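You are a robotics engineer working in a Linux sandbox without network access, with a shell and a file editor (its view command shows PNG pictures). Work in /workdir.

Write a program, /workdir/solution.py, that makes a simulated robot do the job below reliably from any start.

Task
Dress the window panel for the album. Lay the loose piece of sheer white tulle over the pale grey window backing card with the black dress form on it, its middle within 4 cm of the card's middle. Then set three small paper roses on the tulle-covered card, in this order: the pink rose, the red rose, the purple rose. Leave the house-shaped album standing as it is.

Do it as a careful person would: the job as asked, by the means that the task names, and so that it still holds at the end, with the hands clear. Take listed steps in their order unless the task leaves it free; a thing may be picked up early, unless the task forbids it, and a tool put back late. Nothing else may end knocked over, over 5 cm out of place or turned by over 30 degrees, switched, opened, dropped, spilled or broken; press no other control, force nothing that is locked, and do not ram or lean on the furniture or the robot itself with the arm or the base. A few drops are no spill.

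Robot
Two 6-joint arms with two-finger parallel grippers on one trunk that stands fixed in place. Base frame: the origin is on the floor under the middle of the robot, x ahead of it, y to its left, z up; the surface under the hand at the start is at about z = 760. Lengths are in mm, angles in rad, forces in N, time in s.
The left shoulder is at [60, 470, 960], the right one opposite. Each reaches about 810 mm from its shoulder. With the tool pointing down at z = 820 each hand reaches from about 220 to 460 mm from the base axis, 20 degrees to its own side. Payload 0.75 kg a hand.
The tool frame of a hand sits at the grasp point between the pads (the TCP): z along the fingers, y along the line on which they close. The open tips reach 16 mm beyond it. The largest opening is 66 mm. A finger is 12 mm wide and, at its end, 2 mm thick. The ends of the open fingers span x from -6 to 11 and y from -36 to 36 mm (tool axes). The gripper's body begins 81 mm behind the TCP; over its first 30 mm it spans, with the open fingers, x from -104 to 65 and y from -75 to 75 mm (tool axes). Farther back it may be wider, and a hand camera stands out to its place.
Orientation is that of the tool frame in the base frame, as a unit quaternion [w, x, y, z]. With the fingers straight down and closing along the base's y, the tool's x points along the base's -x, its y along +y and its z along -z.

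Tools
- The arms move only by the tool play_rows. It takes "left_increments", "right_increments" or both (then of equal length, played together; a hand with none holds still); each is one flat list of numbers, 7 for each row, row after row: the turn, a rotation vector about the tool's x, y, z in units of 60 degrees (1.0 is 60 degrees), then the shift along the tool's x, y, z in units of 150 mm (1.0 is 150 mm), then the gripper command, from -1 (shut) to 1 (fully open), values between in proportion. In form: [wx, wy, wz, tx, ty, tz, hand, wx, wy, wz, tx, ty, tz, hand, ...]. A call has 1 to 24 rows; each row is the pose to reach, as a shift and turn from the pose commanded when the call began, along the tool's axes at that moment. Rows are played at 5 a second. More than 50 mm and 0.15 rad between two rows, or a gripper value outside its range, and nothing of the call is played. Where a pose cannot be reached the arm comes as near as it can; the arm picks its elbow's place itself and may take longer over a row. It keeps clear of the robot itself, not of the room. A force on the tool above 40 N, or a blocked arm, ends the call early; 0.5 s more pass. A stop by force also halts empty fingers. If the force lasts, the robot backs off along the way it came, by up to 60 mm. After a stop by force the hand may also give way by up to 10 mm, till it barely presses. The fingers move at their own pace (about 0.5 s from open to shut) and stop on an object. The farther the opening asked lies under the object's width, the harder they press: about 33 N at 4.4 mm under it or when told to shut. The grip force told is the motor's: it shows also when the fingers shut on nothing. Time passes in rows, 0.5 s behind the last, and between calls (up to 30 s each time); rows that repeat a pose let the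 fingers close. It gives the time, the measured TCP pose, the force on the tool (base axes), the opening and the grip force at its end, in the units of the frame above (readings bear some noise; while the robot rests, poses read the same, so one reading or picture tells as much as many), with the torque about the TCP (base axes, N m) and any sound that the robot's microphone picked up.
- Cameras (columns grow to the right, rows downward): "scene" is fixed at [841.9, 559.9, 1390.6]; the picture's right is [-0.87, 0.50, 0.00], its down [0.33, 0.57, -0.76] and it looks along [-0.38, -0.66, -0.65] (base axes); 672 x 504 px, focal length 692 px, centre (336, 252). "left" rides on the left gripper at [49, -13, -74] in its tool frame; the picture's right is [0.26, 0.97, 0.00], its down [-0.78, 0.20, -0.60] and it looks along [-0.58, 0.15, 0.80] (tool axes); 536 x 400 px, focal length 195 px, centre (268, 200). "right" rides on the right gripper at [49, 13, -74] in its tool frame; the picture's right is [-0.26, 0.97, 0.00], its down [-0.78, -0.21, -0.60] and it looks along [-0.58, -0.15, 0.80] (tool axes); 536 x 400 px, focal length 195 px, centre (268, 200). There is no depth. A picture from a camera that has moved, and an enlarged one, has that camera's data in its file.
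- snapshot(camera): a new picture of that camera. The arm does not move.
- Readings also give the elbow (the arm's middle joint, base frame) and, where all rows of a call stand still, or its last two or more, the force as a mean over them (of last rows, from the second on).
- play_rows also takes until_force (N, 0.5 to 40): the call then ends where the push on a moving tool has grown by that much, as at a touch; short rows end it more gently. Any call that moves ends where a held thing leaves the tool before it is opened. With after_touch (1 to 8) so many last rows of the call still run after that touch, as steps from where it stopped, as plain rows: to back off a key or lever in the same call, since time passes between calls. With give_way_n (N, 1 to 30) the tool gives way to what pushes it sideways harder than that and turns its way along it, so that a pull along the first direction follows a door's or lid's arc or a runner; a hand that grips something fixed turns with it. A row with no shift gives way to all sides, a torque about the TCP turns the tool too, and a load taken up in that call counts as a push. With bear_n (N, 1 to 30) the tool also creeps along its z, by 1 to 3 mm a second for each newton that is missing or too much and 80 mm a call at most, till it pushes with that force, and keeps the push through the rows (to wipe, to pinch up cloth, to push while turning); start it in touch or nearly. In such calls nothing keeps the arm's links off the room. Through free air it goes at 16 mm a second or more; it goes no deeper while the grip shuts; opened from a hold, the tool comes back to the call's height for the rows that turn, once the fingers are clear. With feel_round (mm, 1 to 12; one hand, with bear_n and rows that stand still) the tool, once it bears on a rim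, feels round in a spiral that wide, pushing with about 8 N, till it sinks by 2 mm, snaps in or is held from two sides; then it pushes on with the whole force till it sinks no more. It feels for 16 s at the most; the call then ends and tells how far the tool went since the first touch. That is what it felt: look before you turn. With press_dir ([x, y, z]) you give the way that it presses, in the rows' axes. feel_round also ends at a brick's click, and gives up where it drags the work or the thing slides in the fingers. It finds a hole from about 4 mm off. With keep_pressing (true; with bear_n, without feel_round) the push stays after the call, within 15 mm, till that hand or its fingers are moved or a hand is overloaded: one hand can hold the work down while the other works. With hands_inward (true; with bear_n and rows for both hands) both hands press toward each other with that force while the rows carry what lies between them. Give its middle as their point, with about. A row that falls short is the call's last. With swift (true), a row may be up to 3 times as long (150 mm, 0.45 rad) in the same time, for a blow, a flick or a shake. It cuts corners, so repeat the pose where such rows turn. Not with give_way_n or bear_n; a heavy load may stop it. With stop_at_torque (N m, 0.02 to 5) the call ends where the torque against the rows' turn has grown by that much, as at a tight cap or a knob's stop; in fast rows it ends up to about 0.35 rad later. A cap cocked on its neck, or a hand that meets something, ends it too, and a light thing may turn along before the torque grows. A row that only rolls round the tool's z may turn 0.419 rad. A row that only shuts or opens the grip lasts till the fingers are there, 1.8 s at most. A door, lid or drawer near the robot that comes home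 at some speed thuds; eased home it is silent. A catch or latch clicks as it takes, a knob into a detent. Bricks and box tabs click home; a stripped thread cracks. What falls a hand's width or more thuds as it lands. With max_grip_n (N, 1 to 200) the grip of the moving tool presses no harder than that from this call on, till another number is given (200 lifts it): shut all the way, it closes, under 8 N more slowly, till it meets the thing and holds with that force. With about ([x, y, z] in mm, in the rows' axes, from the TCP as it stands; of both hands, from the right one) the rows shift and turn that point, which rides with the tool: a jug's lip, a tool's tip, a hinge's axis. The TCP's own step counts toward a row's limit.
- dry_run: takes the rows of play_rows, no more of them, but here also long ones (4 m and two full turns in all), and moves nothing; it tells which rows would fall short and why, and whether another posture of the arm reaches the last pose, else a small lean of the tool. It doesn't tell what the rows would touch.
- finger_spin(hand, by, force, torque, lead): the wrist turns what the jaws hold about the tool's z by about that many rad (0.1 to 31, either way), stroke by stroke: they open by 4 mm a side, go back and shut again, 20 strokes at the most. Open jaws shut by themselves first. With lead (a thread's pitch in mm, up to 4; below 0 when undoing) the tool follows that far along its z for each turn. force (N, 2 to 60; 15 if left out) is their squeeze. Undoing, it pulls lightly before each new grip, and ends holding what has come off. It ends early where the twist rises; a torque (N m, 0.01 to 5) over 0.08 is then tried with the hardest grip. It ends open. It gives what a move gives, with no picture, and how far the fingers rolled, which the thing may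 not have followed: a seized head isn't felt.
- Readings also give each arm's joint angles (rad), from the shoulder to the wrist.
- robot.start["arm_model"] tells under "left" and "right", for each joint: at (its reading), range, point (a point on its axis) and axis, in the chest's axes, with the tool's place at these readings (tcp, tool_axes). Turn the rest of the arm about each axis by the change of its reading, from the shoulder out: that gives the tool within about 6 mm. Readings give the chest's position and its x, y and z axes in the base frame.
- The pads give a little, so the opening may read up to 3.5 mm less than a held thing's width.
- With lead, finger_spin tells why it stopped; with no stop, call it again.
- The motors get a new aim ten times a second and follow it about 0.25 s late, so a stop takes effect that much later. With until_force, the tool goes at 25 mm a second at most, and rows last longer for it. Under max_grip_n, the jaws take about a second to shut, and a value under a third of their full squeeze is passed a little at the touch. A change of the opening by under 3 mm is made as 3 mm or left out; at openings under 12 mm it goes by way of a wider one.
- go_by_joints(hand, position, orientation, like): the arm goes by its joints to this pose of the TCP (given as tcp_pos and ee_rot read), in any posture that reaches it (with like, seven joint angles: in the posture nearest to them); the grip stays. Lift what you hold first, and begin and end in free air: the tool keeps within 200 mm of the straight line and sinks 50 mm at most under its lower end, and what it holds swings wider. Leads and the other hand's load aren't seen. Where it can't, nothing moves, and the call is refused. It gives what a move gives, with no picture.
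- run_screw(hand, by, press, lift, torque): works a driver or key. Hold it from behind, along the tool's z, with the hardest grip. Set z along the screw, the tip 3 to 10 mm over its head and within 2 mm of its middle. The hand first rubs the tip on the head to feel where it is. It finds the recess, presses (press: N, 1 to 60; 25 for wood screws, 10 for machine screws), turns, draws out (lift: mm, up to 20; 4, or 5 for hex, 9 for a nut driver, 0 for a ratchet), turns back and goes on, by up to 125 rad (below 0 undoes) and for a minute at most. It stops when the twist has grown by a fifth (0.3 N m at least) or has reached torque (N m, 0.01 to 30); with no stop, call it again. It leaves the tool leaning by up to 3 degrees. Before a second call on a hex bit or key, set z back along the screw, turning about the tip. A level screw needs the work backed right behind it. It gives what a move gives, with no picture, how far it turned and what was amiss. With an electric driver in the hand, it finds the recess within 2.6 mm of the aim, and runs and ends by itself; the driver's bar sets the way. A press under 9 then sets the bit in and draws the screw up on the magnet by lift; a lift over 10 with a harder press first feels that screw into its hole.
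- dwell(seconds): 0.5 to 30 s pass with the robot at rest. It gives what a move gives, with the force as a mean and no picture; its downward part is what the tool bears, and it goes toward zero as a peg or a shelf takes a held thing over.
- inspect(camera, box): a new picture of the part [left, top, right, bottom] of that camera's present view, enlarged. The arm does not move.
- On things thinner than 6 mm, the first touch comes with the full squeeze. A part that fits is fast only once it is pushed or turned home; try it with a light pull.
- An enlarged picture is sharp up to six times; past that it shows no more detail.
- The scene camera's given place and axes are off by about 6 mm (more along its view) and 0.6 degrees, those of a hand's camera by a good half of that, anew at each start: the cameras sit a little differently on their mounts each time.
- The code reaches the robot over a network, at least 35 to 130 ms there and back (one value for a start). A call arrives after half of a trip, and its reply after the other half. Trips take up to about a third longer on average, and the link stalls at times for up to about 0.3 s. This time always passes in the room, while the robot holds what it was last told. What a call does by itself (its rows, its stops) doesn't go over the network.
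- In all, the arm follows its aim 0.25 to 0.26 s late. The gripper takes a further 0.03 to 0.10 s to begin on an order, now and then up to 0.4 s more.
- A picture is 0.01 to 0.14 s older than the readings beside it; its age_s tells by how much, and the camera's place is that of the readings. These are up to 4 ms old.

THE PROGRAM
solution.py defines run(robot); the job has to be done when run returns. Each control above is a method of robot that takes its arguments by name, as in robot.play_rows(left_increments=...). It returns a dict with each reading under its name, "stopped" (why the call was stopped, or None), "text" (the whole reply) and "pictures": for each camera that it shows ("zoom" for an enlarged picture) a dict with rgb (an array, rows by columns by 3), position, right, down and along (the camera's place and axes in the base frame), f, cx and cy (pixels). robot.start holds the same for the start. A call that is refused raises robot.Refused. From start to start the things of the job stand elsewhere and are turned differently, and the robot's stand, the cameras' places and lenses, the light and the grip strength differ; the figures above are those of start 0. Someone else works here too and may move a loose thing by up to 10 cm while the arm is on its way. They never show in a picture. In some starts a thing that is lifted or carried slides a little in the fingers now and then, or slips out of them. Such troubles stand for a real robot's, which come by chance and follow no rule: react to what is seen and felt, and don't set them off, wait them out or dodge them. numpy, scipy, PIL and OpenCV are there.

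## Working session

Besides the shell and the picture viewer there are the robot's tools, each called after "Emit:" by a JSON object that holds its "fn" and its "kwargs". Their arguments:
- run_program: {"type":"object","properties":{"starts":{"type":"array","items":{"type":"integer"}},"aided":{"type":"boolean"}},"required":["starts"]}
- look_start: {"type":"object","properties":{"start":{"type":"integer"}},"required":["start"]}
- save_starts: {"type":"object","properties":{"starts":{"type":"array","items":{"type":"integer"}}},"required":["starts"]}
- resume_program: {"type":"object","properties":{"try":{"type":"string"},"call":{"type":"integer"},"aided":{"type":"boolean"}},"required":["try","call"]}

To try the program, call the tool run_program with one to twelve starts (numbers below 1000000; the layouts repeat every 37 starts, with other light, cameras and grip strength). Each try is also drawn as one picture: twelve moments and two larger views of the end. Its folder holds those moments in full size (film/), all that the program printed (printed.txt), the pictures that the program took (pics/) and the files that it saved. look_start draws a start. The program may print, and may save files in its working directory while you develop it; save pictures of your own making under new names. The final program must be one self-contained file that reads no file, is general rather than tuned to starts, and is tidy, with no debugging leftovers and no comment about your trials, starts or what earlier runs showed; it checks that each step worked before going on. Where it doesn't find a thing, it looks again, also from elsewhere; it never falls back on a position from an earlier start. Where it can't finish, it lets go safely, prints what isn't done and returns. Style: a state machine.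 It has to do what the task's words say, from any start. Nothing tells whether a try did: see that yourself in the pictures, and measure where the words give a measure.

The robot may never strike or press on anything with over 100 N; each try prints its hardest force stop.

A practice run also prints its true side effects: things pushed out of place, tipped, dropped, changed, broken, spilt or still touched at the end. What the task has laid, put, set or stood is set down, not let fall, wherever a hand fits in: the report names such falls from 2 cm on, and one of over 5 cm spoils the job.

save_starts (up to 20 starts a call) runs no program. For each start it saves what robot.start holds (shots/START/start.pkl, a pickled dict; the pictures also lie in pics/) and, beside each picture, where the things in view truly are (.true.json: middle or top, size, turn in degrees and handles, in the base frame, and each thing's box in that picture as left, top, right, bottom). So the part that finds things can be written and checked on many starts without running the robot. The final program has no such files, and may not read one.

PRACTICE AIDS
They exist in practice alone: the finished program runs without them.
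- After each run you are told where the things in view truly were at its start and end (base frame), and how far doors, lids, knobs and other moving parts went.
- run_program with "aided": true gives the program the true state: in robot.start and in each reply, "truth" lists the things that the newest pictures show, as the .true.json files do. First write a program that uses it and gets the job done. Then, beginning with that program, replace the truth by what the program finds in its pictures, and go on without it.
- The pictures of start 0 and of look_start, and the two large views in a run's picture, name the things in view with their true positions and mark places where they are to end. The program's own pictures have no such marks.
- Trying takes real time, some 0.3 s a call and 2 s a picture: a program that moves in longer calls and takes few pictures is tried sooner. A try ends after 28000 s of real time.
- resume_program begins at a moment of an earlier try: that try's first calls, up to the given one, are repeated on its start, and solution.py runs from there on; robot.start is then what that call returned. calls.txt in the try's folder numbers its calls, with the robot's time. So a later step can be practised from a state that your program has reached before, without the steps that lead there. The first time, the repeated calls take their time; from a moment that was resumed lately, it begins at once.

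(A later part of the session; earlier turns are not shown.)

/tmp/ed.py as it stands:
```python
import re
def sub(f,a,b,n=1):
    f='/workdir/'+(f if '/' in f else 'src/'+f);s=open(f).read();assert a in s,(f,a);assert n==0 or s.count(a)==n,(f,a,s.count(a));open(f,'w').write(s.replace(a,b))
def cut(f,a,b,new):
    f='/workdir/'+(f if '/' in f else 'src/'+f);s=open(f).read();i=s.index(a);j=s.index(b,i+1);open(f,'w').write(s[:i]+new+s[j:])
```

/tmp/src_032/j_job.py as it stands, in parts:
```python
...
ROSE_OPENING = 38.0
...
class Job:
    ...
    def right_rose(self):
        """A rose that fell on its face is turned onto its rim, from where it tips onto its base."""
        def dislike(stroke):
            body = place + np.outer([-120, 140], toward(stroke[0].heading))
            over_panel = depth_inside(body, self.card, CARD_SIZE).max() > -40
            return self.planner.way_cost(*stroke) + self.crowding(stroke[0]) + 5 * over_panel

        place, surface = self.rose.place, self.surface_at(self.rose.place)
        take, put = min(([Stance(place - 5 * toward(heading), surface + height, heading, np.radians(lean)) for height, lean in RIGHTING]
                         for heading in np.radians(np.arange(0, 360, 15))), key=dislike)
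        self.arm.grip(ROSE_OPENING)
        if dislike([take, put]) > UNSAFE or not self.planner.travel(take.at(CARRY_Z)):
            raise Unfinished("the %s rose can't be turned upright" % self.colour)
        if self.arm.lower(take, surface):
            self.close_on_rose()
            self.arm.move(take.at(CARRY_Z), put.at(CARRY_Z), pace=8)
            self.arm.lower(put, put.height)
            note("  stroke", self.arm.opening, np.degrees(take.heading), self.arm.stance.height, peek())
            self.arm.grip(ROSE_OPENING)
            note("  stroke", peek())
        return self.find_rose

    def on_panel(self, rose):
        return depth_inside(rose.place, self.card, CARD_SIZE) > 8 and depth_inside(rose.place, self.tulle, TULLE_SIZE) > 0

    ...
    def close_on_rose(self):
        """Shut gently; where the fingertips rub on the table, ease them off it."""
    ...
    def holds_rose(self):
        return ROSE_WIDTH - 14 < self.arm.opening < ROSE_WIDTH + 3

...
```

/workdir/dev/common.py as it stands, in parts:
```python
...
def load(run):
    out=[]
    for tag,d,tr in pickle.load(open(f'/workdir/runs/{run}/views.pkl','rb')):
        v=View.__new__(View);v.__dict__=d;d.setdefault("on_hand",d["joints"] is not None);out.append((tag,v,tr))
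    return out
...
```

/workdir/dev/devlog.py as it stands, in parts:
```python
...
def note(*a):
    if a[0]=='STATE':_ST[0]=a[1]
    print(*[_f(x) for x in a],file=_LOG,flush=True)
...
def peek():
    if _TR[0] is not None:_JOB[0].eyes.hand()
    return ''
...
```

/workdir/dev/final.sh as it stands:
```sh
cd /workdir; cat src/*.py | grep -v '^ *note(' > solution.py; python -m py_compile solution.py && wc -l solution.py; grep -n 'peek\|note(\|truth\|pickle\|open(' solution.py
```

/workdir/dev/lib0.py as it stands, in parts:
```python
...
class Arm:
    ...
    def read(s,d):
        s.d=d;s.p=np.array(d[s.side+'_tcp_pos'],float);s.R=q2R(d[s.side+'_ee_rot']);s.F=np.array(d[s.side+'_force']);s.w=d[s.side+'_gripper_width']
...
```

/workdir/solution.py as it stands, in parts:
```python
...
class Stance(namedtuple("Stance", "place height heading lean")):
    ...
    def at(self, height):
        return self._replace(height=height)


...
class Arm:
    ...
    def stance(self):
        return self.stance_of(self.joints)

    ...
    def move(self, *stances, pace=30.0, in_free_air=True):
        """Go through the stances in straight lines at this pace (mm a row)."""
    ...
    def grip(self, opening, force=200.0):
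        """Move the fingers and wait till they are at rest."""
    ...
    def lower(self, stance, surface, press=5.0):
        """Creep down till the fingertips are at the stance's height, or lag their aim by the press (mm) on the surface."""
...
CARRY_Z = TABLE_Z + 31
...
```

```bash
cd /workdir; ls shots/2 shots/2/pics shots/32/pics; for s in 2 39 76 32; do echo == $s; python - <<EOF
import json,glob
for f in sorted(glob.glob('shots/$s/pics/*.true.json')):
    t=json.load(open(f))
    t=t if isinstance(t,list) else t.get('things',t)
    print(f.split('/')[-1],[(x['name'],x.get('centre') or x.get('top')) for x in t])
EOF
done; ls runs/028_start32 runs/009_start2; cat runs/028_start32/printed.txt
```

```text
shots/2:
pics
start.pkl

shots/2/pics:
000_left.json
000_left.png
000_left.true.json
000_right.json
000_right.png
000_right.true.json
000_scene.json
000_scene.png
000_scene.true.json

shots/32/pics:
000_left.json
000_left.png
000_left.true.json
000_right.json
000_right.png
000_right.true.json
000_scene.json
000_scene.png
000_scene.true.json
== 2
000_left.true.json [('tulle piece', [203.0, 298.0, 763.0]), ('window backing', [315.0, 416.0, 763.0]), ('paper rose', [81.0, 730.0, 764.0]), ('mini album', [606.0, 344.0, 866.0]), ('window backing', [315.0, 416.0, 762.0]), ('craft mat', [421.0, 395.0, 761.0]), ('large tulle bow knot', [582.0, 294.0, 954.0]), ('large tulle bow', [583.0, 284.0, 955.0]), ('dotted album page', [604.0, 345.0, 850.0]), ('flowered album page', [612.0, 329.0, 850.0]), ('striped album page', [611.0, 323.0, 847.0]), ('small tulle bow knot', [662.0, 330.0, 954.0]), ('small tulle bow', [663.0, 325.0, 969.0]), ('album cover', [628.0, 297.0, 860.0]), ('card tag', [429.0, 719.0, 761.0]), ('glue bottle', [558.0, 738.0, 855.0])]
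000_right.true.json [('tulle piece', [203.0, 298.0, 763.0]), ('window backing', [315.0, 416.0, 763.0]), ('paper rose', [81.0, 730.0, 764.0]), ('mini album', [606.0, 344.0, 866.0]), ('window backing', [315.0, 416.0, 762.0]), ('craft mat', [421.0, 395.0, 761.0]), ('large tulle bow knot', [582.0, 294.0, 954.0]), ('large tulle bow', [583.0, 284.0, 955.0]), ('dotted album page', [604.0, 345.0, 850.0]), ('flowered album page', [612.0, 329.0, 850.0]), ('striped album page', [611.0, 323.0, 847.0]), ('small tulle bow knot', [662.0, 330.0, 954.0]), ('small tulle bow', [663.0, 325.0, 969.0]), ('album cover', [628.0, 297.0, 860.0]), ('card tag', [429.0, 719.0, 761.0]), ('glue bottle', [558.0, 738.0, 855.0])]
000_scene.true.json [('tulle piece', [203.0, 298.0, 763.0]), ('window backing', [315.0, 416.0, 763.0]), ('paper rose', [81.0, 730.0, 764.0]), ('mini album', [606.0, 344.0, 866.0]), ('window backing', [315.0, 416.0, 762.0]), ('craft mat', [421.0, 395.0, 761.0]), ('large tulle bow knot', [582.0, 294.0, 954.0]), ('large tulle bow', [583.0, 284.0, 955.0]), ('dotted album page', [604.0, 345.0, 850.0]), ('flowered album page', [612.0, 329.0, 850.0]), ('striped album page', [611.0, 323.0, 847.0]), ('small tulle bow knot', [662.0, 330.0, 954.0]), ('small tulle bow', [663.0, 325.0, 969.0]), ('album cover', [628.0, 297.0, 860.0]), ('card tag', [429.0, 719.0, 761.0]), ('glue bottle', [558.0, 738.0, 855.0])]
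== 39
000_left.true.json [('tulle piece', [203.0, 298.0, 763.0]), ('window backing', [315.0, 416.0, 763.0]), ('paper rose', [81.0, 730.0, 764.0]), ('mini album', [606.0, 344.0, 866.0]), ('large tulle bow knot', [582.0, 294.0, 954.0]), ('large tulle bow', [583.0, 284.0, 956.0]), ('window backing', [315.0, 416.0, 762.0]), ('craft mat', [421.0, 395.0, 761.0]), ('dotted album page', [604.0, 345.0, 850.0]), ('flowered album page', [612.0, 329.0, 850.0]), ('striped album page', [611.0, 323.0, 847.0]), ('small tulle bow', [663.0, 326.0, 969.0]), ('album cover', [628.0, 297.0, 860.0]), ('card tag', [429.0, 719.0, 761.0])]
000_right.true.json [('tulle piece', [203.0, 298.0, 763.0]), ('window backing', [315.0, 416.0, 763.0]), ('paper rose', [81.0, 730.0, 764.0]), ('mini album', [606.0, 344.0, 866.0]), ('large tulle bow knot', [582.0, 294.0, 954.0]), ('large tulle bow', [583.0, 284.0, 956.0]), ('window backing', [315.0, 416.0, 762.0]), ('craft mat', [421.0, 395.0, 761.0]), ('dotted album page', [604.0, 345.0, 850.0]), ('flowered album page', [612.0, 329.0, 850.0]), ('striped album page', [611.0, 323.0, 847.0]), ('small tulle bow', [663.0, 326.0, 969.0]), ('album cover', [628.0, 297.0, 860.0]), ('card tag', [429.0, 719.0, 761.0])]
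000_scene.true.json [('tulle piece', [203.0, 298.0, 763.0]), ('window backing', [315.0, 416.0, 763.0]), ('paper rose', [81.0, 730.0, 764.0]), ('mini album', [606.0, 344.0, 866.0]), ('large tulle bow knot', [582.0, 294.0, 954.0]), ('large tulle bow', [583.0, 284.0, 956.0]), ('window backing', [315.0, 416.0, 762.0]), ('craft mat', [421.0, 395.0, 761.0]), ('dotted album page', [604.0, 345.0, 850.0]), ('flowered album page', [612.0, 329.0, 850.0]), ('striped album page', [611.0, 323.0, 847.0]), ('small tulle bow', [663.0, 326.0, 969.0]), ('album cover', [628.0, 297.0, 860.0]), ('card tag', [429.0, 719.0, 761.0])]
== 76
000_left.true.json [('tulle piece', [203.0, 298.0, 763.0]), ('window backing', [315.0, 416.0, 763.0]), ('paper rose', [81.0, 730.0, 764.0]), ('mini album', [606.0, 344.0, 866.0]), ('window backing', [315.0, 416.0, 762.0]), ('craft mat', [421.0, 395.0, 761.0]), ('large tulle bow knot', [582.0, 294.0, 954.0]), ('large tulle bow', [583.0, 284.0, 956.0]), ('dotted album page', [604.0, 345.0, 850.0]), ('flowered album page', [612.0, 329.0, 850.0]), ('striped album page', [611.0, 323.0, 847.0]), ('card tag', [429.0, 719.0, 761.0]), ('small tulle bow knot', [662.0, 330.0, 954.0]), ('small tulle bow', [663.0, 326.0, 969.0]), ('album cover', [628.0, 297.0, 860.0]), ('card tag', [373.0, 769.0, 761.0])]
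000_right.true.json [('tulle piece', [203.0, 298.0, 763.0]), ('window backing', [315.0, 416.0, 763.0]), ('paper rose', [81.0, 730.0, 764.0]), ('mini album', [606.0, 344.0, 866.0]), ('window backing', [315.0, 416.0, 762.0]), ('craft mat', [421.0, 395.0, 761.0]), ('large tulle bow knot', [582.0, 294.0, 954.0]), ('large tulle bow', [583.0, 284.0, 956.0]), ('dotted album page', [604.0, 345.0, 850.0]), ('flowered album page', [612.0, 329.0, 850.0]), ('striped album page', [611.0, 323.0, 847.0]), ('card tag', [429.0, 719.0, 761.0]), ('small tulle bow knot', [662.0, 330.0, 954.0]), ('small tulle bow', [663.0, 326.0, 969.0]), ('album cover', [628.0, 297.0, 860.0]), ('card tag', [373.0, 769.0, 761.0])]
000_scene.true.json [('tulle piece', [203.0, 298.0, 763.0]), ('window backing', [315.0, 416.0, 763.0]), ('paper rose', [81.0, 730.0, 764.0]), ('mini album', [606.0, 344.0, 866.0]), ('window backing', [315.0, 416.0, 762.0]), ('craft mat', [421.0, 395.0, 761.0]), ('large tulle bow knot', [582.0, 294.0, 954.0]), ('large tulle bow', [583.0, 284.0, 956.0]), ('dotted album page', [604.0, 345.0, 850.0]), ('flowered album page', [612.0, 329.0, 850.0]), ('striped album page', [611.0, 323.0, 847.0]), ('card tag', [429.0, 719.0, 761.0]), ('small tulle bow knot', [662.0, 330.0, 954.0]), ('small tulle bow', [663.0, 326.0, 969.0]), ('album cover', [628.0, 297.0, 860.0]), ('card tag', [373.0, 769.0, 761.0])]
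== 32
000_left.true.json [('tulle piece', [203.0, 298.0, 763.0]), ('window backing', [315.0, 416.0, 763.0]), ('paper rose', [210.0, 540.0, 764.0]), ('paper rose', [203.0, 698.0, 764.0]), ('mini album', [527.0, 423.0, 866.0]), ('small tulle bow', [469.0, 443.0, 969.0]), ('small tulle bow knot', [471.0, 439.0, 954.0]), ('album twine', [432.0, 378.0, 861.0]), ('window backing', [315.0, 416.0, 762.0]), ('album cover', [505.0, 471.0, 860.0]), ('striped photo flap', [489.0, 405.0, 826.0]), ('craft mat', [421.0, 395.0, 761.0]), ('flowered album page', [521.0, 438.0, 850.0]), ('striped album page', [522.0, 445.0, 847.0]), ('large tulle bow knot', [551.0, 474.0, 954.0]), ('dotted album page', [528.0, 422.0, 850.0])]
000_right.true.json [('tulle piece', [203.0, 298.0, 763.0]), ('window backing', [315.0, 416.0, 763.0]), ('paper rose', [210.0, 540.0, 764.0]), ('paper rose', [203.0, 698.0, 764.0]), ('mini album', [527.0, 423.0, 866.0]), ('small tulle bow', [469.0, 443.0, 969.0]), ('small tulle bow knot', [471.0, 439.0, 954.0]), ('album twine', [432.0, 378.0, 861.0]), ('window backing', [315.0, 416.0, 762.0]), ('album cover', [505.0, 471.0, 860.0]), ('striped photo flap', [489.0, 405.0, 826.0]), ('craft mat', [421.0, 395.0, 761.0]), ('flowered album page', [521.0, 438.0, 850.0]), ('striped album page', [522.0, 445.0, 847.0]), ('large tulle bow knot', [551.0, 474.0, 954.0]), ('dotted album page', [528.0, 422.0, 850.0])]
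000_scene.true.json [('tulle piece', [203.0, 298.0, 763.0]), ('window backing', [315.0, 416.0, 763.0]), ('paper rose', [210.0, 540.0, 764.0]), ('paper rose', [203.0, 698.0, 764.0]), ('mini album', [527.0, 423.0, 866.0]), ('small tulle bow', [469.0, 443.0, 969.0]), ('small tulle bow knot', [471.0, 439.0, 954.0]), ('album twine', [432.0, 378.0, 861.0]), ('window backing', [315.0, 416.0, 762.0]), ('album cover', [505.0, 471.0, 860.0]), ('striped photo flap', [489.0, 405.0, 826.0]), ('craft mat', [421.0, 395.0, 761.0]), ('flowered album page', [521.0, 438.0, 850.0]), ('striped album page', [522.0, 445.0, 847.0]), ('large tulle bow knot', [551.0, 474.0, 954.0]), ('dotted album page', [528.0, 422.0, 850.0])]
runs/009_start2:
calls.txt
dry.pkl
film
film.png
log.txt
pics
printed.txt
solution.py
views.pkl

runs/028_start32:
picscat: runs/028_start32/printed.txt: No such file or directory
```

View /workdir/runs/028_start32/film.png

```text
The path /workdir/runs/028_start32/film.png does not exist. Please provide a valid path.
```

```bash
cd /workdir; ls runs/028_start32/pics runs/019_start32; python - <<'EOF'
from PIL import Image
a=Image.open('shots/2/pics/000_scene.png');b=Image.open('shots/32/pics/000_scene.png')
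m=Image.new('RGB',(a.width*2,a.height));m.paste(a,(0,0));m.paste(b,(a.width,0));m.save('dev/m2.png')
EOF
```

```text
runs/019_start32:
calls.txt
film
film.png
leads.pkl
log.txt
pics
printed.txt
solution.py
views.pkl

runs/028_start32/pics:
000_left.json
000_left.png
000_right.json
000_right.png
000_scene.json
000_scene.png
```

View /workdir/dev/m2.png

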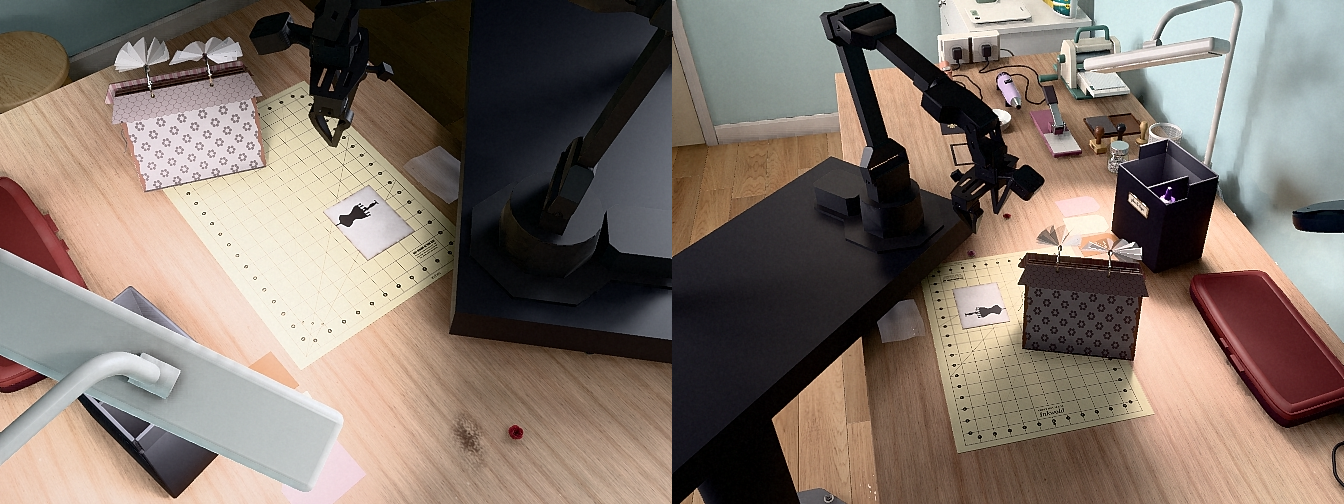

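```bash
cd /workdir; python - <<'EOF'
import sys; sys.path.insert(0,'dev')
from ed import *
cut('j_job.py','''        if self.arm.lower(take, surface):
            self.close_on_rose()
            self.arm.move(take.at(CARRY_Z), put.at(CARRY_Z), pace=8)''','''    def on_panel''','''        if self.arm.lower(take, surface):
            self.close_on_rose()
        if self.holds_rose() and self.arm.move(take.at(CARRY_Z), put.at(CARRY_Z), pace=8):
            self.arm.lower(put, put.height)
        note("  stroke", self.arm.opening, np.degrees(take.heading), self.arm.stance.height, peek())
        self.arm.grip(ROSE_OPENING)
        note("  stroke", peek())
        return self.find_rose

''')
EOF
sh dev/final.sh
cat > dev/unused.py <<'EOF'
import ast,collections
src=open('/workdir/solution.py').read();t=ast.parse(src)
loads=collections.Counter()
for n in ast.walk(t):
    if isinstance(n,ast.Name) and isinstance(n.ctx,ast.Load):loads[n.id]+=1
    if isinstance(n,ast.Attribute) and isinstance(n.ctx,ast.Load):loads[n.attr]+=1
for n in ast.walk(t):
    if isinstance(n,(ast.FunctionDef,ast.ClassDef)) and not loads[n.name]:print('def',n.name)
    if isinstance(n,ast.Name) and isinstance(n.ctx,ast.Store) and not loads[n.id] and n.id!='_':print('name',n.id,n.lineno)
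    if isinstance(n,ast.Attribute) and isinstance(n.ctx,ast.Store) and not loads[n.attr]:print('attr',n.attr,n.lineno)
    if isinstance(n,(ast.Import,ast.ImportFrom)):
        for a in n.names:
            if not loads[a.asname or a.name]:print('import',a.name)
    if isinstance(n,ast.FunctionDef):
        L={m.id for m in ast.walk(n) if isinstance(m,ast.Name) and isinstance(m.ctx,ast.Load)}
        for m in ast.walk(n):
            if isinstance(m,ast.Name) and isinstance(m.ctx,ast.Store) and m.id not in L and m.id!='_':print('local',n.name,m.id)
        for a in n.args.args:
            if a.arg not in L and a.arg!='self':print('arg',n.name,a.arg)
print('longest',max(map(len,src.split('\n'))))
EOF
python dev/unused.py; grep -n '^# ---\|^    # ----' solution.py; sed -n '/def plan_tulle/,/def pinch_tulle/p' solution.py
```

```text
1413 solution.py
def __init__
def __init__
def __init__
def __init__
def __init__
def __init__
def __init__
longest 136
22:# ---------------------------------------------------------------- geometry
136:# ---------------------------------------------------------------- finding the card
210:# ---------------------------------------------------------------- matching two views of the table
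296:# ---------------------------------------------------------------- finding the roses
401:# ---------------------------------------------------------------- finding the tulle
473:# ---------------------------------------------------------------- the arm
664:# ---------------------------------------------------------------- cameras and their calibration
820:# ---------------------------------------------------------------- keeping clear
926:# ---------------------------------------------------------------- the job
994:    # ---- looking
1037:    # ---- getting ready
1099:    # ---- the tulle
1192:    # ---- the roses
    def plan_tulle(self, grip_point):
        """The stances that pinch a lengthwise fold at this point of the tulle, and lay it square on the card."""
        twist = wrap(2 * (self.card.angle - self.tulle.angle)) / 2
        angle = self.card.angle - twist
        offset = plane_turn(angle) @ grip_point
        plans = []
        for heading in angle + np.radians([-90, 90]):
            takes = [(30 * (lean - WORK_LEAN) ** 2, Stance(self.tulle.middle + offset, TABLE_Z, heading, lean))
                     for lean in np.radians(np.arange(7, 46, 4))]
            lays = [(4 * skew ** 2, Stance(self.card.middle + plane_turn(twist + skew) @ offset, CARD_Z, heading + twist + skew, lean))
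                    for lean in np.radians(np.arange(7, 48, 4)) for skew in np.radians(np.arange(-90, 91, 10))]
            pair = self.planner.best_pair(takes, lays, lambda take, lay: 30 * (take.lean - lay.lean) ** 2)
            if pair:
                plans.append((sum(map(self.planner.cost, pair)) + 4 * (pair[1].heading - heading - twist) ** 2, pair))
        if not plans:
            raise Unfinished("the tulle is out of reach")
        return min(plans, key=lambda plan: plan[0])[1]

    def pinch_tulle(self):
```

Emit:
{"fn": "run_program", "kwargs": {"starts": [120,121,122,123,124,125,126,127,128,129,130,131], "aided": false}}

```text
start 120: the program ran to its end; ended at 235 s after 149 calls; force stops 0; side effects: none; picture: runs/033_start120/film.png
truly, at the start (base frame, mm): tulle piece middle [304.0, 17.0, 763.0], its own corners [[258.0, 71.0, 760.0], [266.0, -36.0, 760.0], [348.0, -36.0, 760.0], [340.0, 71.0, 760.0]], 100% lying open; window backing top [467.0, 22.0, 763.0], turned -92.0 degrees; paper rose middle [387.0, 241.0, 764.0], turned 34.0 degrees; paper rose middle [568.0, 312.0, 764.0], turned -27.0 degrees; paper rose middle [287.0, 333.0, 764.0], turned -87.0 degrees; mini album middle [557.0, -236.0, 866.0], turned -148.0 degrees; small tulle bow middle [501.0, -215.0, 969.0], its own corners [[518.0, -196.0, 995.0], [501.0, -208.0, 999.0], [478.0, -217.0, 994.0], [528.0, -193.0, 987.0]], 24% lying open; small tulle bow knot middle [502.0, -219.0, 954.0], turned to -0.1 degrees (shut 0.0, open 188.0); album cover middle [537.0, -187.0, 860.0], turned to 24.8 degrees (shut 0.0, open 255.0); large tulle bow knot middle [583.0, -187.0, 954.0], turned to -0.2 degrees (shut 0.0, open 188.0); large tulle bow middle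 [583.0, -177.0, 956.0], its own corners [[529.0, -199.0, 946.0], [593.0, -169.0, 978.0], [605.0, -158.0, 923.0], [631.0, -154.0, 932.0]], 33% lying open; flowered album page middle [552.0, -221.0, 850.0], turned to 9.6 degrees (shut 0.0, open 255.0); striped album page middle [553.0, -215.0, 847.0], turned to 8.4 degrees (shut 0.0, open 255.0); dotted album page middle [559.0, -237.0, 850.0], turned to 2.8 degrees (shut 0.0, open 255.0); window backing middle [467.0, 22.0, 762.0], turned -90.0 degrees
truly, at the end (base frame, mm): tulle piece middle [474.0, 27.0, 766.0], its own corners [[438.0, 87.0, 764.0], [433.0, -21.0, 763.0], [499.0, -34.0, 763.0], [519.0, 71.0, 762.0]], 100% lying open; window backing top [467.0, 22.0, 763.0], turned -92.0 degrees; paper rose middle [462.0, 54.0, 768.0], turned 61.0 degrees; paper rose middle [455.0, 26.0, 768.0], turned -44.0 degrees; paper rose middle [452.0, -10.0, 768.0], turned 27.0 degrees; mini album middle [557.0, -236.0, 866.0], turned -148.0 degrees; small tulle bow middle [501.0, -215.0, 969.0], its own corners [[518.0, -196.0, 995.0], [501.0, -208.0, 999.0], [478.0, -217.0, 994.0], [528.0, -193.0, 987.0]], 24% lying open; small tulle bow knot middle [502.0, -219.0, 954.0], turned to -0.1 degrees (shut 0.0, open 188.0); dotted album page middle [559.0, -237.0, 850.0], turned to 2.7 degrees (shut 0.0, open 255.0); window frame middle [554.0, 605.0, 761.0], turned -93.0 degrees; flowered album page middle [552.0, -221.0, 850.0], turned to 9.6 degrees (shut 0.0, open 255.0); large tulle bow knot middle [583.0, -187.0, 954.0], turned to -0.2 degrees (shut 0.0, open 188.0); striped album page middle [553.0, -215.0, 847.0], turned to 8.4 degrees (shut 0.0, open 255.0); album cover middle [537.0, -187.0, 860.0], turned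 to 24.8 degrees (shut 0.0, open 255.0); large tulle bow middle [583.0, -177.0, 956.0], its own corners [[529.0, -199.0, 946.0], [593.0, -169.0, 978.0], [605.0, -158.0, 923.0], [631.0, -154.0, 932.0]], 33% lying open
truly, parts that move: small tulle bow knot turns from 0 (shut) to 188 (open) degrees: -0.1 at the start, -0.1 to -0.1 on the way, -0.1 at the end; album cover turns from 0 (shut) to 255 (open) degrees: 24.8 at the start, 24.8 to 24.8 on the way, 24.8 at the end; large tulle bow knot turns from 0 (shut) to 188 (open) degrees: -0.2 at the start, -0.2 to -0.2 on the way, -0.2 at the end; flowered album page turns from 0 (shut) to 255 (open) degrees: 9.6 at the start, 9.6 to 9.6 on the way, 9.6 at the end; striped album page turns from 0 (shut) to 255 (open) degrees: 8.4 at the start, 8.4 to 8.4 on the way, 8.4 at the end; dotted album page turns from 0 (shut) to 255 (open) degrees: 2.8 at the start, 2.7 to 2.8 on the way, 2.7 at the end; desk lamp head turns from 0 (shut) to 50 (open) degrees: 0 at the start, 0 to 0 on the way, 0 at the end

start 121: the program ran to its end; ended at 351 s after 240 calls; force stops 0; side effects: none; picture: runs/033_start121/film.png
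truly, at the start (base frame, mm): tulle piece middle [304.0, -33.0, 763.0], its own corners [[258.0, 21.0, 760.0], [266.0, -86.0, 760.0], [348.0, -86.0, 760.0], [340.0, 21.0, 760.0]], 100% lying open; window backing top [467.0, -28.0, 763.0], turned -92.0 degrees; paper rose middle [466.0, 258.0, 764.0], turned -175.0 degrees; paper rose middle [660.0, 227.0, 764.0], turned -10.0 degrees; paper rose middle [411.0, 258.0, 764.0], turned 81.0 degrees; mini album middle [553.0, -286.0, 866.0], turned -138.0 degrees; small tulle bow middle [494.0, -275.0, 969.0], its own corners [[508.0, -254.0, 995.0], [493.0, -268.0, 999.0], [473.0, -282.0, 994.0], [517.0, -248.0, 987.0]], 22% lying open; small tulle bow knot middle [496.0, -279.0, 954.0], turned to -0.1 degrees (shut 0.0, open 188.0); large tulle bow knot middle [570.0, -232.0, 954.0], turned to -0.1 degrees (shut 0.0, open 188.0); large tulle bow middle [568.0, -223.0, 956.0], its own corners [[520.0, -255.0, 946.0], [576.0, -213.0, 978.0], [586.0, -201.0, 924.0], [611.0, -191.0, 932.0]], 32% lying open; album cover middle [525.0, -242.0, 860.0], turned to 24.8 degrees (shut 0.0, open 255.0); flowered album page middle [546.0, -272.0, 850.0], turned to 9.6 degrees (shut 0.0, open 255.0); striped album page middle [545.0, -265.0, 847.0], turned to 8.5 degrees (shut 0.0, open 255.0); dotted album page middle [555.0, -287.0, 850.0], turned to 2.7 degrees (shut 0.0, open 255.0); craft mat top [527.0, -118.0, 761.0], turned -90.0 degrees; window backing middle [467.0, -28.0, 762.0], turned -90.0 degrees
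truly, at the end (base frame, mm): tulle piece middle [491.0, -24.0, 773.0], its own corners [[450.0, 28.0, 787.0], [454.0, -71.0, 763.0], [527.0, -77.0, 787.0], [523.0, 29.0, 771.0]], 94% lying open; window backing top [467.0, -28.0, 763.0], turned -92.0 degrees; paper rose middle [450.0, -12.0, 767.0], turned 135.0 degrees; paper rose middle [457.0, -39.0, 768.0], turned -51.0 degrees; paper rose middle [476.0, -72.0, 768.0], turned 116.0 degrees; mini album middle [553.0, -286.0, 866.0], turned -138.0 degrees; small tulle bow middle [494.0, -275.0, 969.0], its own corners [[508.0, -254.0, 995.0], [493.0, -268.0, 999.0], [472.0, -282.0, 994.0], [517.0, -248.0, 987.0]], 23% lying open; small tulle bow knot middle [496.0, -279.0, 954.0], turned to -0.1 degrees (shut 0.0, open 188.0); dotted album page middle [555.0, -287.0, 850.0], turned to 2.7 degrees (shut 0.0, open 255.0); flowered album page middle [546.0, -272.0, 850.0], turned to 9.6 degrees (shut 0.0, open 255.0); album cover middle [525.0, -242.0, 860.0], turned to 24.9 degrees (shut 0.0, open 255.0); striped album page middle [545.0, -265.0, 847.0], turned to 8.4 degrees (shut 0.0, open 255.0); large tulle bow middle [568.0, -223.0, 956.0], its own corners [[520.0, -255.0, 946.0], [576.0, -213.0, 978.0], [586.0, -200.0, 923.0], [611.0, -191.0, 932.0]], 32% lying open
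truly, parts that move: small tulle bow knot turns from 0 (shut) to 188 (open) degrees: -0.1 at the start, -0.1 to -0.1 on the way, -0.1 at the end; large tulle bow knot turns from 0 (shut) to 188 (open) degrees: -0.1 at the start, -0.1 to -0.1 on the way, -0.1 at the end; album cover turns from 0 (shut) to 255 (open) degrees: 24.8 at the start, 24.8 to 24.9 on the way, 24.9 at the end; flowered album page turns from 0 (shut) to 255 (open) degrees: 9.6 at the start, 9.6 to 9.6 on the way, 9.6 at the end; striped album page turns from 0 (shut) to 255 (open) degrees: 8.5 at the start, 8.4 to 8.5 on the way, 8.4 at the end; dotted album page turns from 0 (shut) to 255 (open) degrees: 2.7 at the start, 2.7 to 2.7 on the way, 2.7 at the end; desk lamp head turns from 0 (shut) to 50 (open) degrees: 0 at the start, 0 to 0 on the way, 0 at the end

start 122: the program ran to its end; ended at 241 s after 157 calls; force stops 0; side effects: none; picture: runs/033_start122/film.png
truly, at the start (base frame, mm): tulle piece middle [304.0, 17.0, 763.0], its own corners [[258.0, 71.0, 760.0], [266.0, -36.0, 760.0], [348.0, -36.0, 760.0], [340.0, 71.0, 760.0]], 100% lying open; window backing top [467.0, 22.0, 763.0], turned -92.0 degrees; paper rose middle [408.0, 325.0, 764.0], turned -45.0 degrees; paper rose middle [650.0, 285.0, 764.0], turned 154.0 degrees; paper rose middle [322.0, 127.0, 764.0], turned -143.0 degrees; mini album middle [561.0, -200.0, 866.0], turned -124.0 degrees; small tulle bow middle [501.0, -204.0, 969.0], its own corners [[509.0, -180.0, 995.0], [498.0, -197.0, 999.0], [481.0, -215.0, 994.0], [516.0, -172.0, 987.0]], 22% lying open; small tulle bow knot middle [504.0, -207.0, 954.0], turned to -0.2 degrees (shut 0.0, open 188.0); large tulle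 bow middle [560.0, -135.0, 956.0], its own corners [[521.0, -178.0, 946.0], [566.0, -124.0, 978.0], [573.0, -109.0, 923.0], [595.0, -95.0, 932.0]], 33% lying open; large tulle bow knot middle [565.0, -144.0, 954.0], turned to -0.2 degrees (shut 0.0, open 188.0); album cover middle [523.0, -164.0, 860.0], turned to 24.8 degrees (shut 0.0, open 255.0); striped album page middle [548.0, -182.0, 847.0], turned to 8.5 degrees (shut 0.0, open 255.0); flowered album page middle [550.0, -188.0, 850.0], turned to 9.6 degrees (shut 0.0, open 255.0); window backing middle [467.0, 22.0, 762.0], turned -90.0 degrees; dotted album page middle [563.0, -200.0, 850.0], turned to 2.8 degrees (shut 0.0, open 255.0); card tag middle [577.0, -149.0, 825.0], turned -134.0 degrees
truly, at the end (base frame, mm): tulle piece middle [477.0, 23.0, 766.0], its own corners [[436.0, 81.0, 764.0], [439.0, -27.0, 763.0], [509.0, -34.0, 768.0], [518.0, 71.0, 763.0]], 99% lying open; window backing top [467.0, 22.0, 763.0], turned -92.0 degrees; paper rose middle [451.0, 52.0, 768.0], turned 25.0 degrees; paper rose middle [453.0, 22.0, 768.0], turned 133.0 degrees; paper rose middle [456.0, -7.0, 768.0], turned -101.0 degrees; mini album middle [561.0, -200.0, 866.0], turned -124.0 degrees; small tulle bow middle [501.0, -204.0, 969.0], its own corners [[509.0, -180.0, 995.0], [498.0, -197.0, 999.0], [481.0, -215.0, 994.0], [516.0, -172.0, 987.0]], 22% lying open; dotted album page middle [563.0, -200.0, 850.0], turned to 2.8 degrees (shut 0.0, open 255.0); album cover middle [523.0, -164.0, 860.0], turned to 24.8 degrees (shut 0.0, open 255.0); flowered album page middle [550.0, -188.0, 850.0], turned to 9.6 degrees (shut 0.0, open 255.0); large tulle bow knot middle [565.0, -144.0, 954.0], turned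 to -0.2 degrees (shut 0.0, open 188.0); striped album page middle [548.0, -182.0, 847.0], turned to 8.5 degrees (shut 0.0, open 255.0); large tulle bow middle [560.0, -135.0, 956.0], its own corners [[521.0, -178.0, 946.0], [566.0, -124.0, 978.0], [573.0, -109.0, 923.0], [595.0, -95.0, 932.0]], 33% lying open
truly, parts that move: small tulle bow knot turns from 0 (shut) to 188 (open) degrees: -0.2 at the start, -0.2 to -0.2 on the way, -0.2 at the end; large tulle bow knot turns from 0 (shut) to 188 (open) degrees: -0.2 at the start, -0.2 to -0.2 on the way, -0.2 at the end; album cover turns from 0 (shut) to 255 (open) degrees: 24.8 at the start, 24.8 to 24.8 on the way, 24.8 at the end; striped album page turns from 0 (shut) to 255 (open) degrees: 8.5 at the start, 8.5 to 8.5 on the way, 8.5 at the end; flowered album page turns from 0 (shut) to 255 (open) degrees: 9.6 at the start, 9.6 to 9.6 on the way, 9.6 at the end; dotted album page turns from 0 (shut) to 255 (open) degrees: 2.8 at the start, 2.8 to 2.8 on the way, 2.8 at the end; desk lamp head turns from 0 (shut) to 50 (open) degrees: 0 at the start, 0 to 0 on the way, 0 at the end

start 123: the program ran to its end; ended at 216 s after 142 calls; force stops 0; side effects: none; picture: runs/033_start123/film.png
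truly, at the start (base frame, mm): tulle piece middle [304.0, 67.0, 763.0], its own corners [[258.0, 121.0, 760.0], [266.0, 14.0, 760.0], [348.0, 14.0, 760.0], [340.0, 121.0, 760.0]], 100% lying open; window backing top [467.0, 72.0, 763.0], turned -92.0 degrees; paper rose middle [357.0, 374.0, 764.0], turned 153.0 degrees; paper rose middle [523.0, 289.0, 764.0], turned 91.0 degrees; paper rose middle [405.0, 282.0, 764.0], turned 34.0 degrees; mini album middle [624.0, -32.0, 866.0], turned 22.0 degrees; large tulle bow middle [589.0, -86.0, 956.0], its own corners [[645.0, -72.0, 946.0], [578.0, -92.0, 978.0], [564.0, -101.0, 923.0], [537.0, -101.0, 932.0]], 34% lying open; large tulle bow knot middle [590.0, -76.0, 954.0], turned to -0.1 degrees (shut 0.0, open 188.0); window backing middle [467.0, 72.0, 762.0], turned -90.0 degrees; small tulle bow middle [676.0, -62.0, 969.0], its own corners [[656.0, -77.0, 995.0], [675.0, -68.0, 999.0], [698.0, -63.0, 994.0], [646.0, -79.0, 987.0]], 23% lying open; album cover middle [636.0, -83.0, 860.0], turned to 24.8 degrees (shut 0.0, open 255.0); striped album page middle [624.0, -54.0, 847.0], turned to 8.5 degrees (shut 0.0, open 255.0); flowered album page middle [626.0, -47.0, 850.0], turned to 9.6 degrees (shut 0.0, open 255.0); dotted album page middle [622.0, -30.0, 850.0], turned to 2.7 degrees (shut 0.0, open 255.0); small tulle bow knot middle [675.0, -57.0, 954.0], turned to -0.0 degrees (shut 0.0, open 188.0); card tag middle [758.0, 280.0, 761.0], turned -92.0 degrees
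truly, at the end (base frame, mm): tulle piece middle [483.0, 72.0, 766.0], its own corners [[434.0, 122.0, 764.0], [454.0, 16.0, 763.0], [524.0, 20.0, 766.0], [516.0, 125.0, 764.0]], 99% lying open; window backing top [467.0, 72.0, 763.0], turned -92.0 degrees; paper rose middle [459.0, 102.0, 768.0], turned 48.0 degrees; paper rose middle [459.0, 68.0, 768.0], turned 57.0 degrees; paper rose middle [459.0, 39.0, 768.0], turned 126.0 degrees; mini album middle [624.0, -32.0, 866.0], turned 22.0 degrees; window frame middle [554.0, 655.0, 761.0], turned -93.0 degrees
truly, parts that move: large tulle bow knot turns from 0 (shut) to 188 (open) degrees: -0.1 at the start, -0.1 to -0.1 on the way, -0.1 at the end; album cover turns from 0 (shut) to 255 (open) degrees: 24.8 at the start, 24.8 to 24.8 on the way, 24.8 at the end; striped album page turns from 0 (shut) to 255 (open) degrees: 8.5 at the start, 8.4 to 8.5 on the way, 8.4 at the end; flowered album page turns from 0 (shut) to 255 (open) degrees: 9.6 at the start, 9.6 to 9.6 on the way, 9.6 at the end; dotted album page turns from 0 (shut) to 255 (open) degrees: 2.7 at the start, 2.7 to 2.7 on the way, 2.7 at the end; small tulle bow knot turns from 0 (shut) to 188 (open) degrees: -0 at the start, -0 to -0 on the way, -0 at the end; desk lamp head turns from 0 (shut) to 50 (open) degrees: 0 at the start, 0 to 0 on the way, 0 at the end

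start 124: the program ran to its end; ended at 233 s after 149 calls; force stops 0; side effects: none; picture: runs/033_start124/film.png
truly, at the start (base frame, mm): tulle piece middle [304.0, 17.0, 763.0], its own corners [[258.0, 71.0, 760.0], [266.0, -36.0, 760.0], [348.0, -36.0, 760.0], [340.0, 71.0, 760.0]], 100% lying open; window backing top [467.0, 22.0, 763.0], turned -92.0 degrees; paper rose middle [326.0, 228.0, 764.0], turned 15.0 degrees; paper rose middle [633.0, 219.0, 764.0], turned 162.0 degrees; paper rose middle [339.0, 111.0, 764.0], turned -2.0 degrees; mini album middle [626.0, -208.0, 866.0], turned 49.0 degrees; window backing middle [467.0, 22.0, 762.0], turned -90.0 degrees; craft mat top [527.0, -68.0, 761.0], turned -90.0 degrees; large tulle bow knot middle [615.0, -263.0, 954.0], turned to -0.2 degrees (shut 0.0, open 188.0); large tulle bow middle [618.0, -272.0, 956.0], its own corners [[663.0, -235.0, 946.0], [611.0, -283.0, 978.0], [602.0, -296.0, 923.0], [579.0, -308.0, 932.0]], 37% lying open; dotted album page middle [624.0, -207.0, 850.0], turned to 2.8 degrees (shut 0.0, open 255.0); flowered album page middle [635.0, -221.0, 850.0], turned to 9.6 degrees (shut 0.0, open 255.0); striped album page middle [636.0, -227.0, 847.0], turned to 8.5 degrees (shut 0.0, open 255.0); small tulle bow knot middle [683.0, -209.0, 954.0], turned to -0.1 degrees (shut 0.0, open 188.0); small tulle bow middle [686.0, -212.0, 969.0], its own corners [[674.0, -234.0, 995.0], [688.0, -219.0, 999.0], [707.0, -203.0, 994.0], [666.0, -241.0, 987.0]], 23% lying open; album cover middle [659.0, -249.0, 860.0], turned to 24.8 degrees (shut 0.0, open 255.0)
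truly, at the end (base frame, mm): tulle piece middle [483.0, 33.0, 766.0], its own corners [[469.0, 102.0, 762.0], [427.0, 3.0, 763.0], [489.0, -32.0, 763.0], [540.0, 59.0, 764.0]], 100% lying open; window backing top [467.0, 22.0, 763.0], turned -92.0 degrees; paper rose middle [473.0, 57.0, 769.0], turned 118.0 degrees; paper rose middle [457.0, 37.0, 768.0], turned 127.0 degrees; paper rose middle [446.0, 7.0, 768.0], turned -27.0 degrees; mini album middle [626.0, -208.0, 866.0], turned 49.0 degrees; large tulle bow middle [618.0, -272.0, 956.0], its own corners [[663.0, -235.0, 946.0], [611.0, -283.0, 978.0], [602.0, -296.0, 923.0], [579.0, -308.0, 932.0]], 37% lying open; large tulle bow knot middle [615.0, -263.0, 954.0], turned to -0.2 degrees (shut 0.0, open 188.0); album cover middle [659.0, -249.0, 860.0], turned to 24.9 degrees (shut 0.0, open 255.0); striped album page middle [636.0, -227.0, 847.0], turned to 8.4 degrees (shut 0.0, open 255.0); flowered album page middle [635.0, -221.0, 850.0], turned to 9.6 degrees (shut 0.0, open 255.0); dotted album page middle [624.0, -207.0, 850.0], turned to 2.7 degrees (shut 0.0, open 255.0)
truly, parts that move: large tulle bow knot turns from 0 (shut) to 188 (open) degrees: -0.2 at the start, -0.2 to -0.2 on the way, -0.2 at the end; dotted album page turns from 0 (shut) to 255 (open) degrees: 2.8 at the start, 2.7 to 2.8 on the way, 2.7 at the end; flowered album page turns from 0 (shut) to 255 (open) degrees: 9.6 at the start, 9.6 to 9.6 on the way, 9.6 at the end; striped album page turns from 0 (shut) to 255 (open) degrees: 8.5 at the start, 8.4 to 8.5 on the way, 8.4 at the end; small tulle bow knot turns from 0 (shut) to 188 (open) degrees: -0.1 at the start, -0.1 to -0.1 on the way, -0.1 at the end; album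 cover turns from 0 (shut) to 255 (open) degrees: 24.8 at the start, 24.8 to 24.9 on the way, 24.9 at the end; desk lamp head turns from 0 (shut) to 50 (open) degrees: 0 at the start, 0 to 0 on the way, 0 at the end

start 125: the program ran to its end; ended at 189 s after 122 calls; force stops 1, the hardest at 40 N; side effects: none; picture: runs/033_start125/film.png
truly, at the start (base frame, mm): tulle piece middle [298.0, -203.0, 763.0], its own corners [[303.0, -132.0, 760.0], [234.0, -214.0, 760.0], [291.0, -272.0, 760.0], [361.0, -190.0, 760.0]], 100% lying open; window backing top [416.0, -315.0, 763.0], turned -137.0 degrees; paper rose middle [552.0, -78.0, 764.0], turned 5.0 degrees; paper rose middle [740.0, -252.0, 764.0], turned 18.0 degrees; paper rose middle [600.0, -120.0, 764.0], turned 127.0 degrees; mini album middle [299.0, -551.0, 866.0], turned 59.0 degrees; small tulle bow middle [359.0, -545.0, 969.0], its own corners [[351.0, -569.0, 995.0], [362.0, -551.0, 998.0], [377.0, -533.0, 994.0], [344.0, -577.0, 987.0]], 22% lying open; album twine middle [365.0, -470.0, 861.0]; large tulle bow knot middle [297.0, -608.0, 954.0], turned to -0.6 degrees (shut 0.0, open 188.0); large tulle bow middle [302.0, -616.0, 956.0], its own corners [[340.0, -572.0, 946.0], [298.0, -628.0, 977.0], [291.0, -642.0, 923.0], [270.0, -658.0, 932.0]], 32% lying open; dotted album page middle [297.0, -551.0, 850.0], turned to 2.7 degrees (shut 0.0, open 255.0); flowered album page middle [310.0, -563.0, 850.0], turned to 9.6 degrees (shut 0.0, open 255.0); striped photo flap middle [325.0, -519.0, 826.0], turned to 0.0 degrees (shut 0.0, open 165.0); striped album page middle [312.0, -569.0, 847.0], turned to 8.5 degrees (shut 0.0, open 255.0); album cover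 middle [339.0, -586.0, 860.0], turned to 24.8 degrees (shut 0.0, open 255.0); craft mat top [395.0, -421.0, 761.0], turned -135.0 degrees
truly, at the end (base frame, mm): tulle piece middle [411.0, -318.0, 769.0], its own corners [[423.0, -249.0, 763.0], [351.0, -329.0, 763.0], [386.0, -375.0, 763.0], [474.0, -315.0, 763.0]], 96% lying open; window backing top [416.0, -315.0, 763.0], turned -137.0 degrees; paper rose middle [427.0, -288.0, 773.0], turned -52.0 degrees; paper rose middle [790.0, -210.0, 764.0], turned 16.0 degrees; paper rose middle [600.0, -120.0, 764.0], turned 127.0 degrees; mini album middle [299.0, -551.0, 866.0], turned 59.0 degrees; small tulle bow middle [359.0, -545.0, 969.0], its own corners [[351.0, -569.0, 995.0], [362.0, -551.0, 998.0], [377.0, -533.0, 994.0], [344.0, -577.0, 987.0]], 22% lying open; small tulle bow knot middle [355.0, -542.0, 954.0], turned to -0.5 degrees (shut 0.0, open 188.0); large tulle bow knot middle [297.0, -608.0, 954.0], turned to -0.6 degrees (shut 0.0, open 188.0); large tulle bow middle [302.0, -616.0, 956.0], its own corners [[340.0, -572.0, 946.0], [298.0, -628.0, 977.0], [291.0, -642.0, 923.0], [270.0, -658.0, 932.0]], 32% lying open; album twine middle [365.0, -470.0, 861.0]; dotted album page middle [297.0, -551.0, 850.0], turned to 2.7 degrees (shut 0.0, open 255.0); flowered album page middle [310.0, -563.0, 850.0], turned to 9.6 degrees (shut 0.0, open 255.0); album cover middle [339.0, -586.0, 860.0], turned to 24.8 degrees (shut 0.0, open 255.0); striped album page middle [312.0, -569.0, 847.0], turned to 8.5 degrees (shut 0.0, open 255.0); striped photo flap middle [325.0, -519.0, 826.0], turned to 0.0 degrees (shut 0.0, open 165.0)
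truly, parts that move: large tulle bow knot turns from 0 (shut) to 188 (open) degrees: -0.6 at the start, -0.6 to -0.6 on the way, -0.6 at the end; dotted album page turns from 0 (shut) to 255 (open) degrees: 2.7 at the start, 2.7 to 2.7 on the way, 2.7 at the end; flowered album page turns from 0 (shut) to 255 (open) degrees: 9.6 at the start, 9.6 to 9.6 on the way, 9.6 at the end; striped photo flap turns from 0 (shut) to 165 (open) degrees: 0 at the start, 0 to 0 on the way, 0 at the end; striped album page turns from 0 (shut) to 255 (open) degrees: 8.5 at the start, 8.5 to 8.5 on the way, 8.5 at the end; album cover turns from 0 (shut) to 255 (open) degrees: 24.8 at the start, 24.8 to 24.8 on the way, 24.8 at the end; small tulle bow knot turns from 0 (shut) to 188 (open) degrees: -0.5 at the start, -0.5 to -0.5 on the way, -0.5 at the end; desk lamp head turns from 0 (shut) to 50 (open) degrees: 0 at the start, 0 to 0 on the way, 0 at the end
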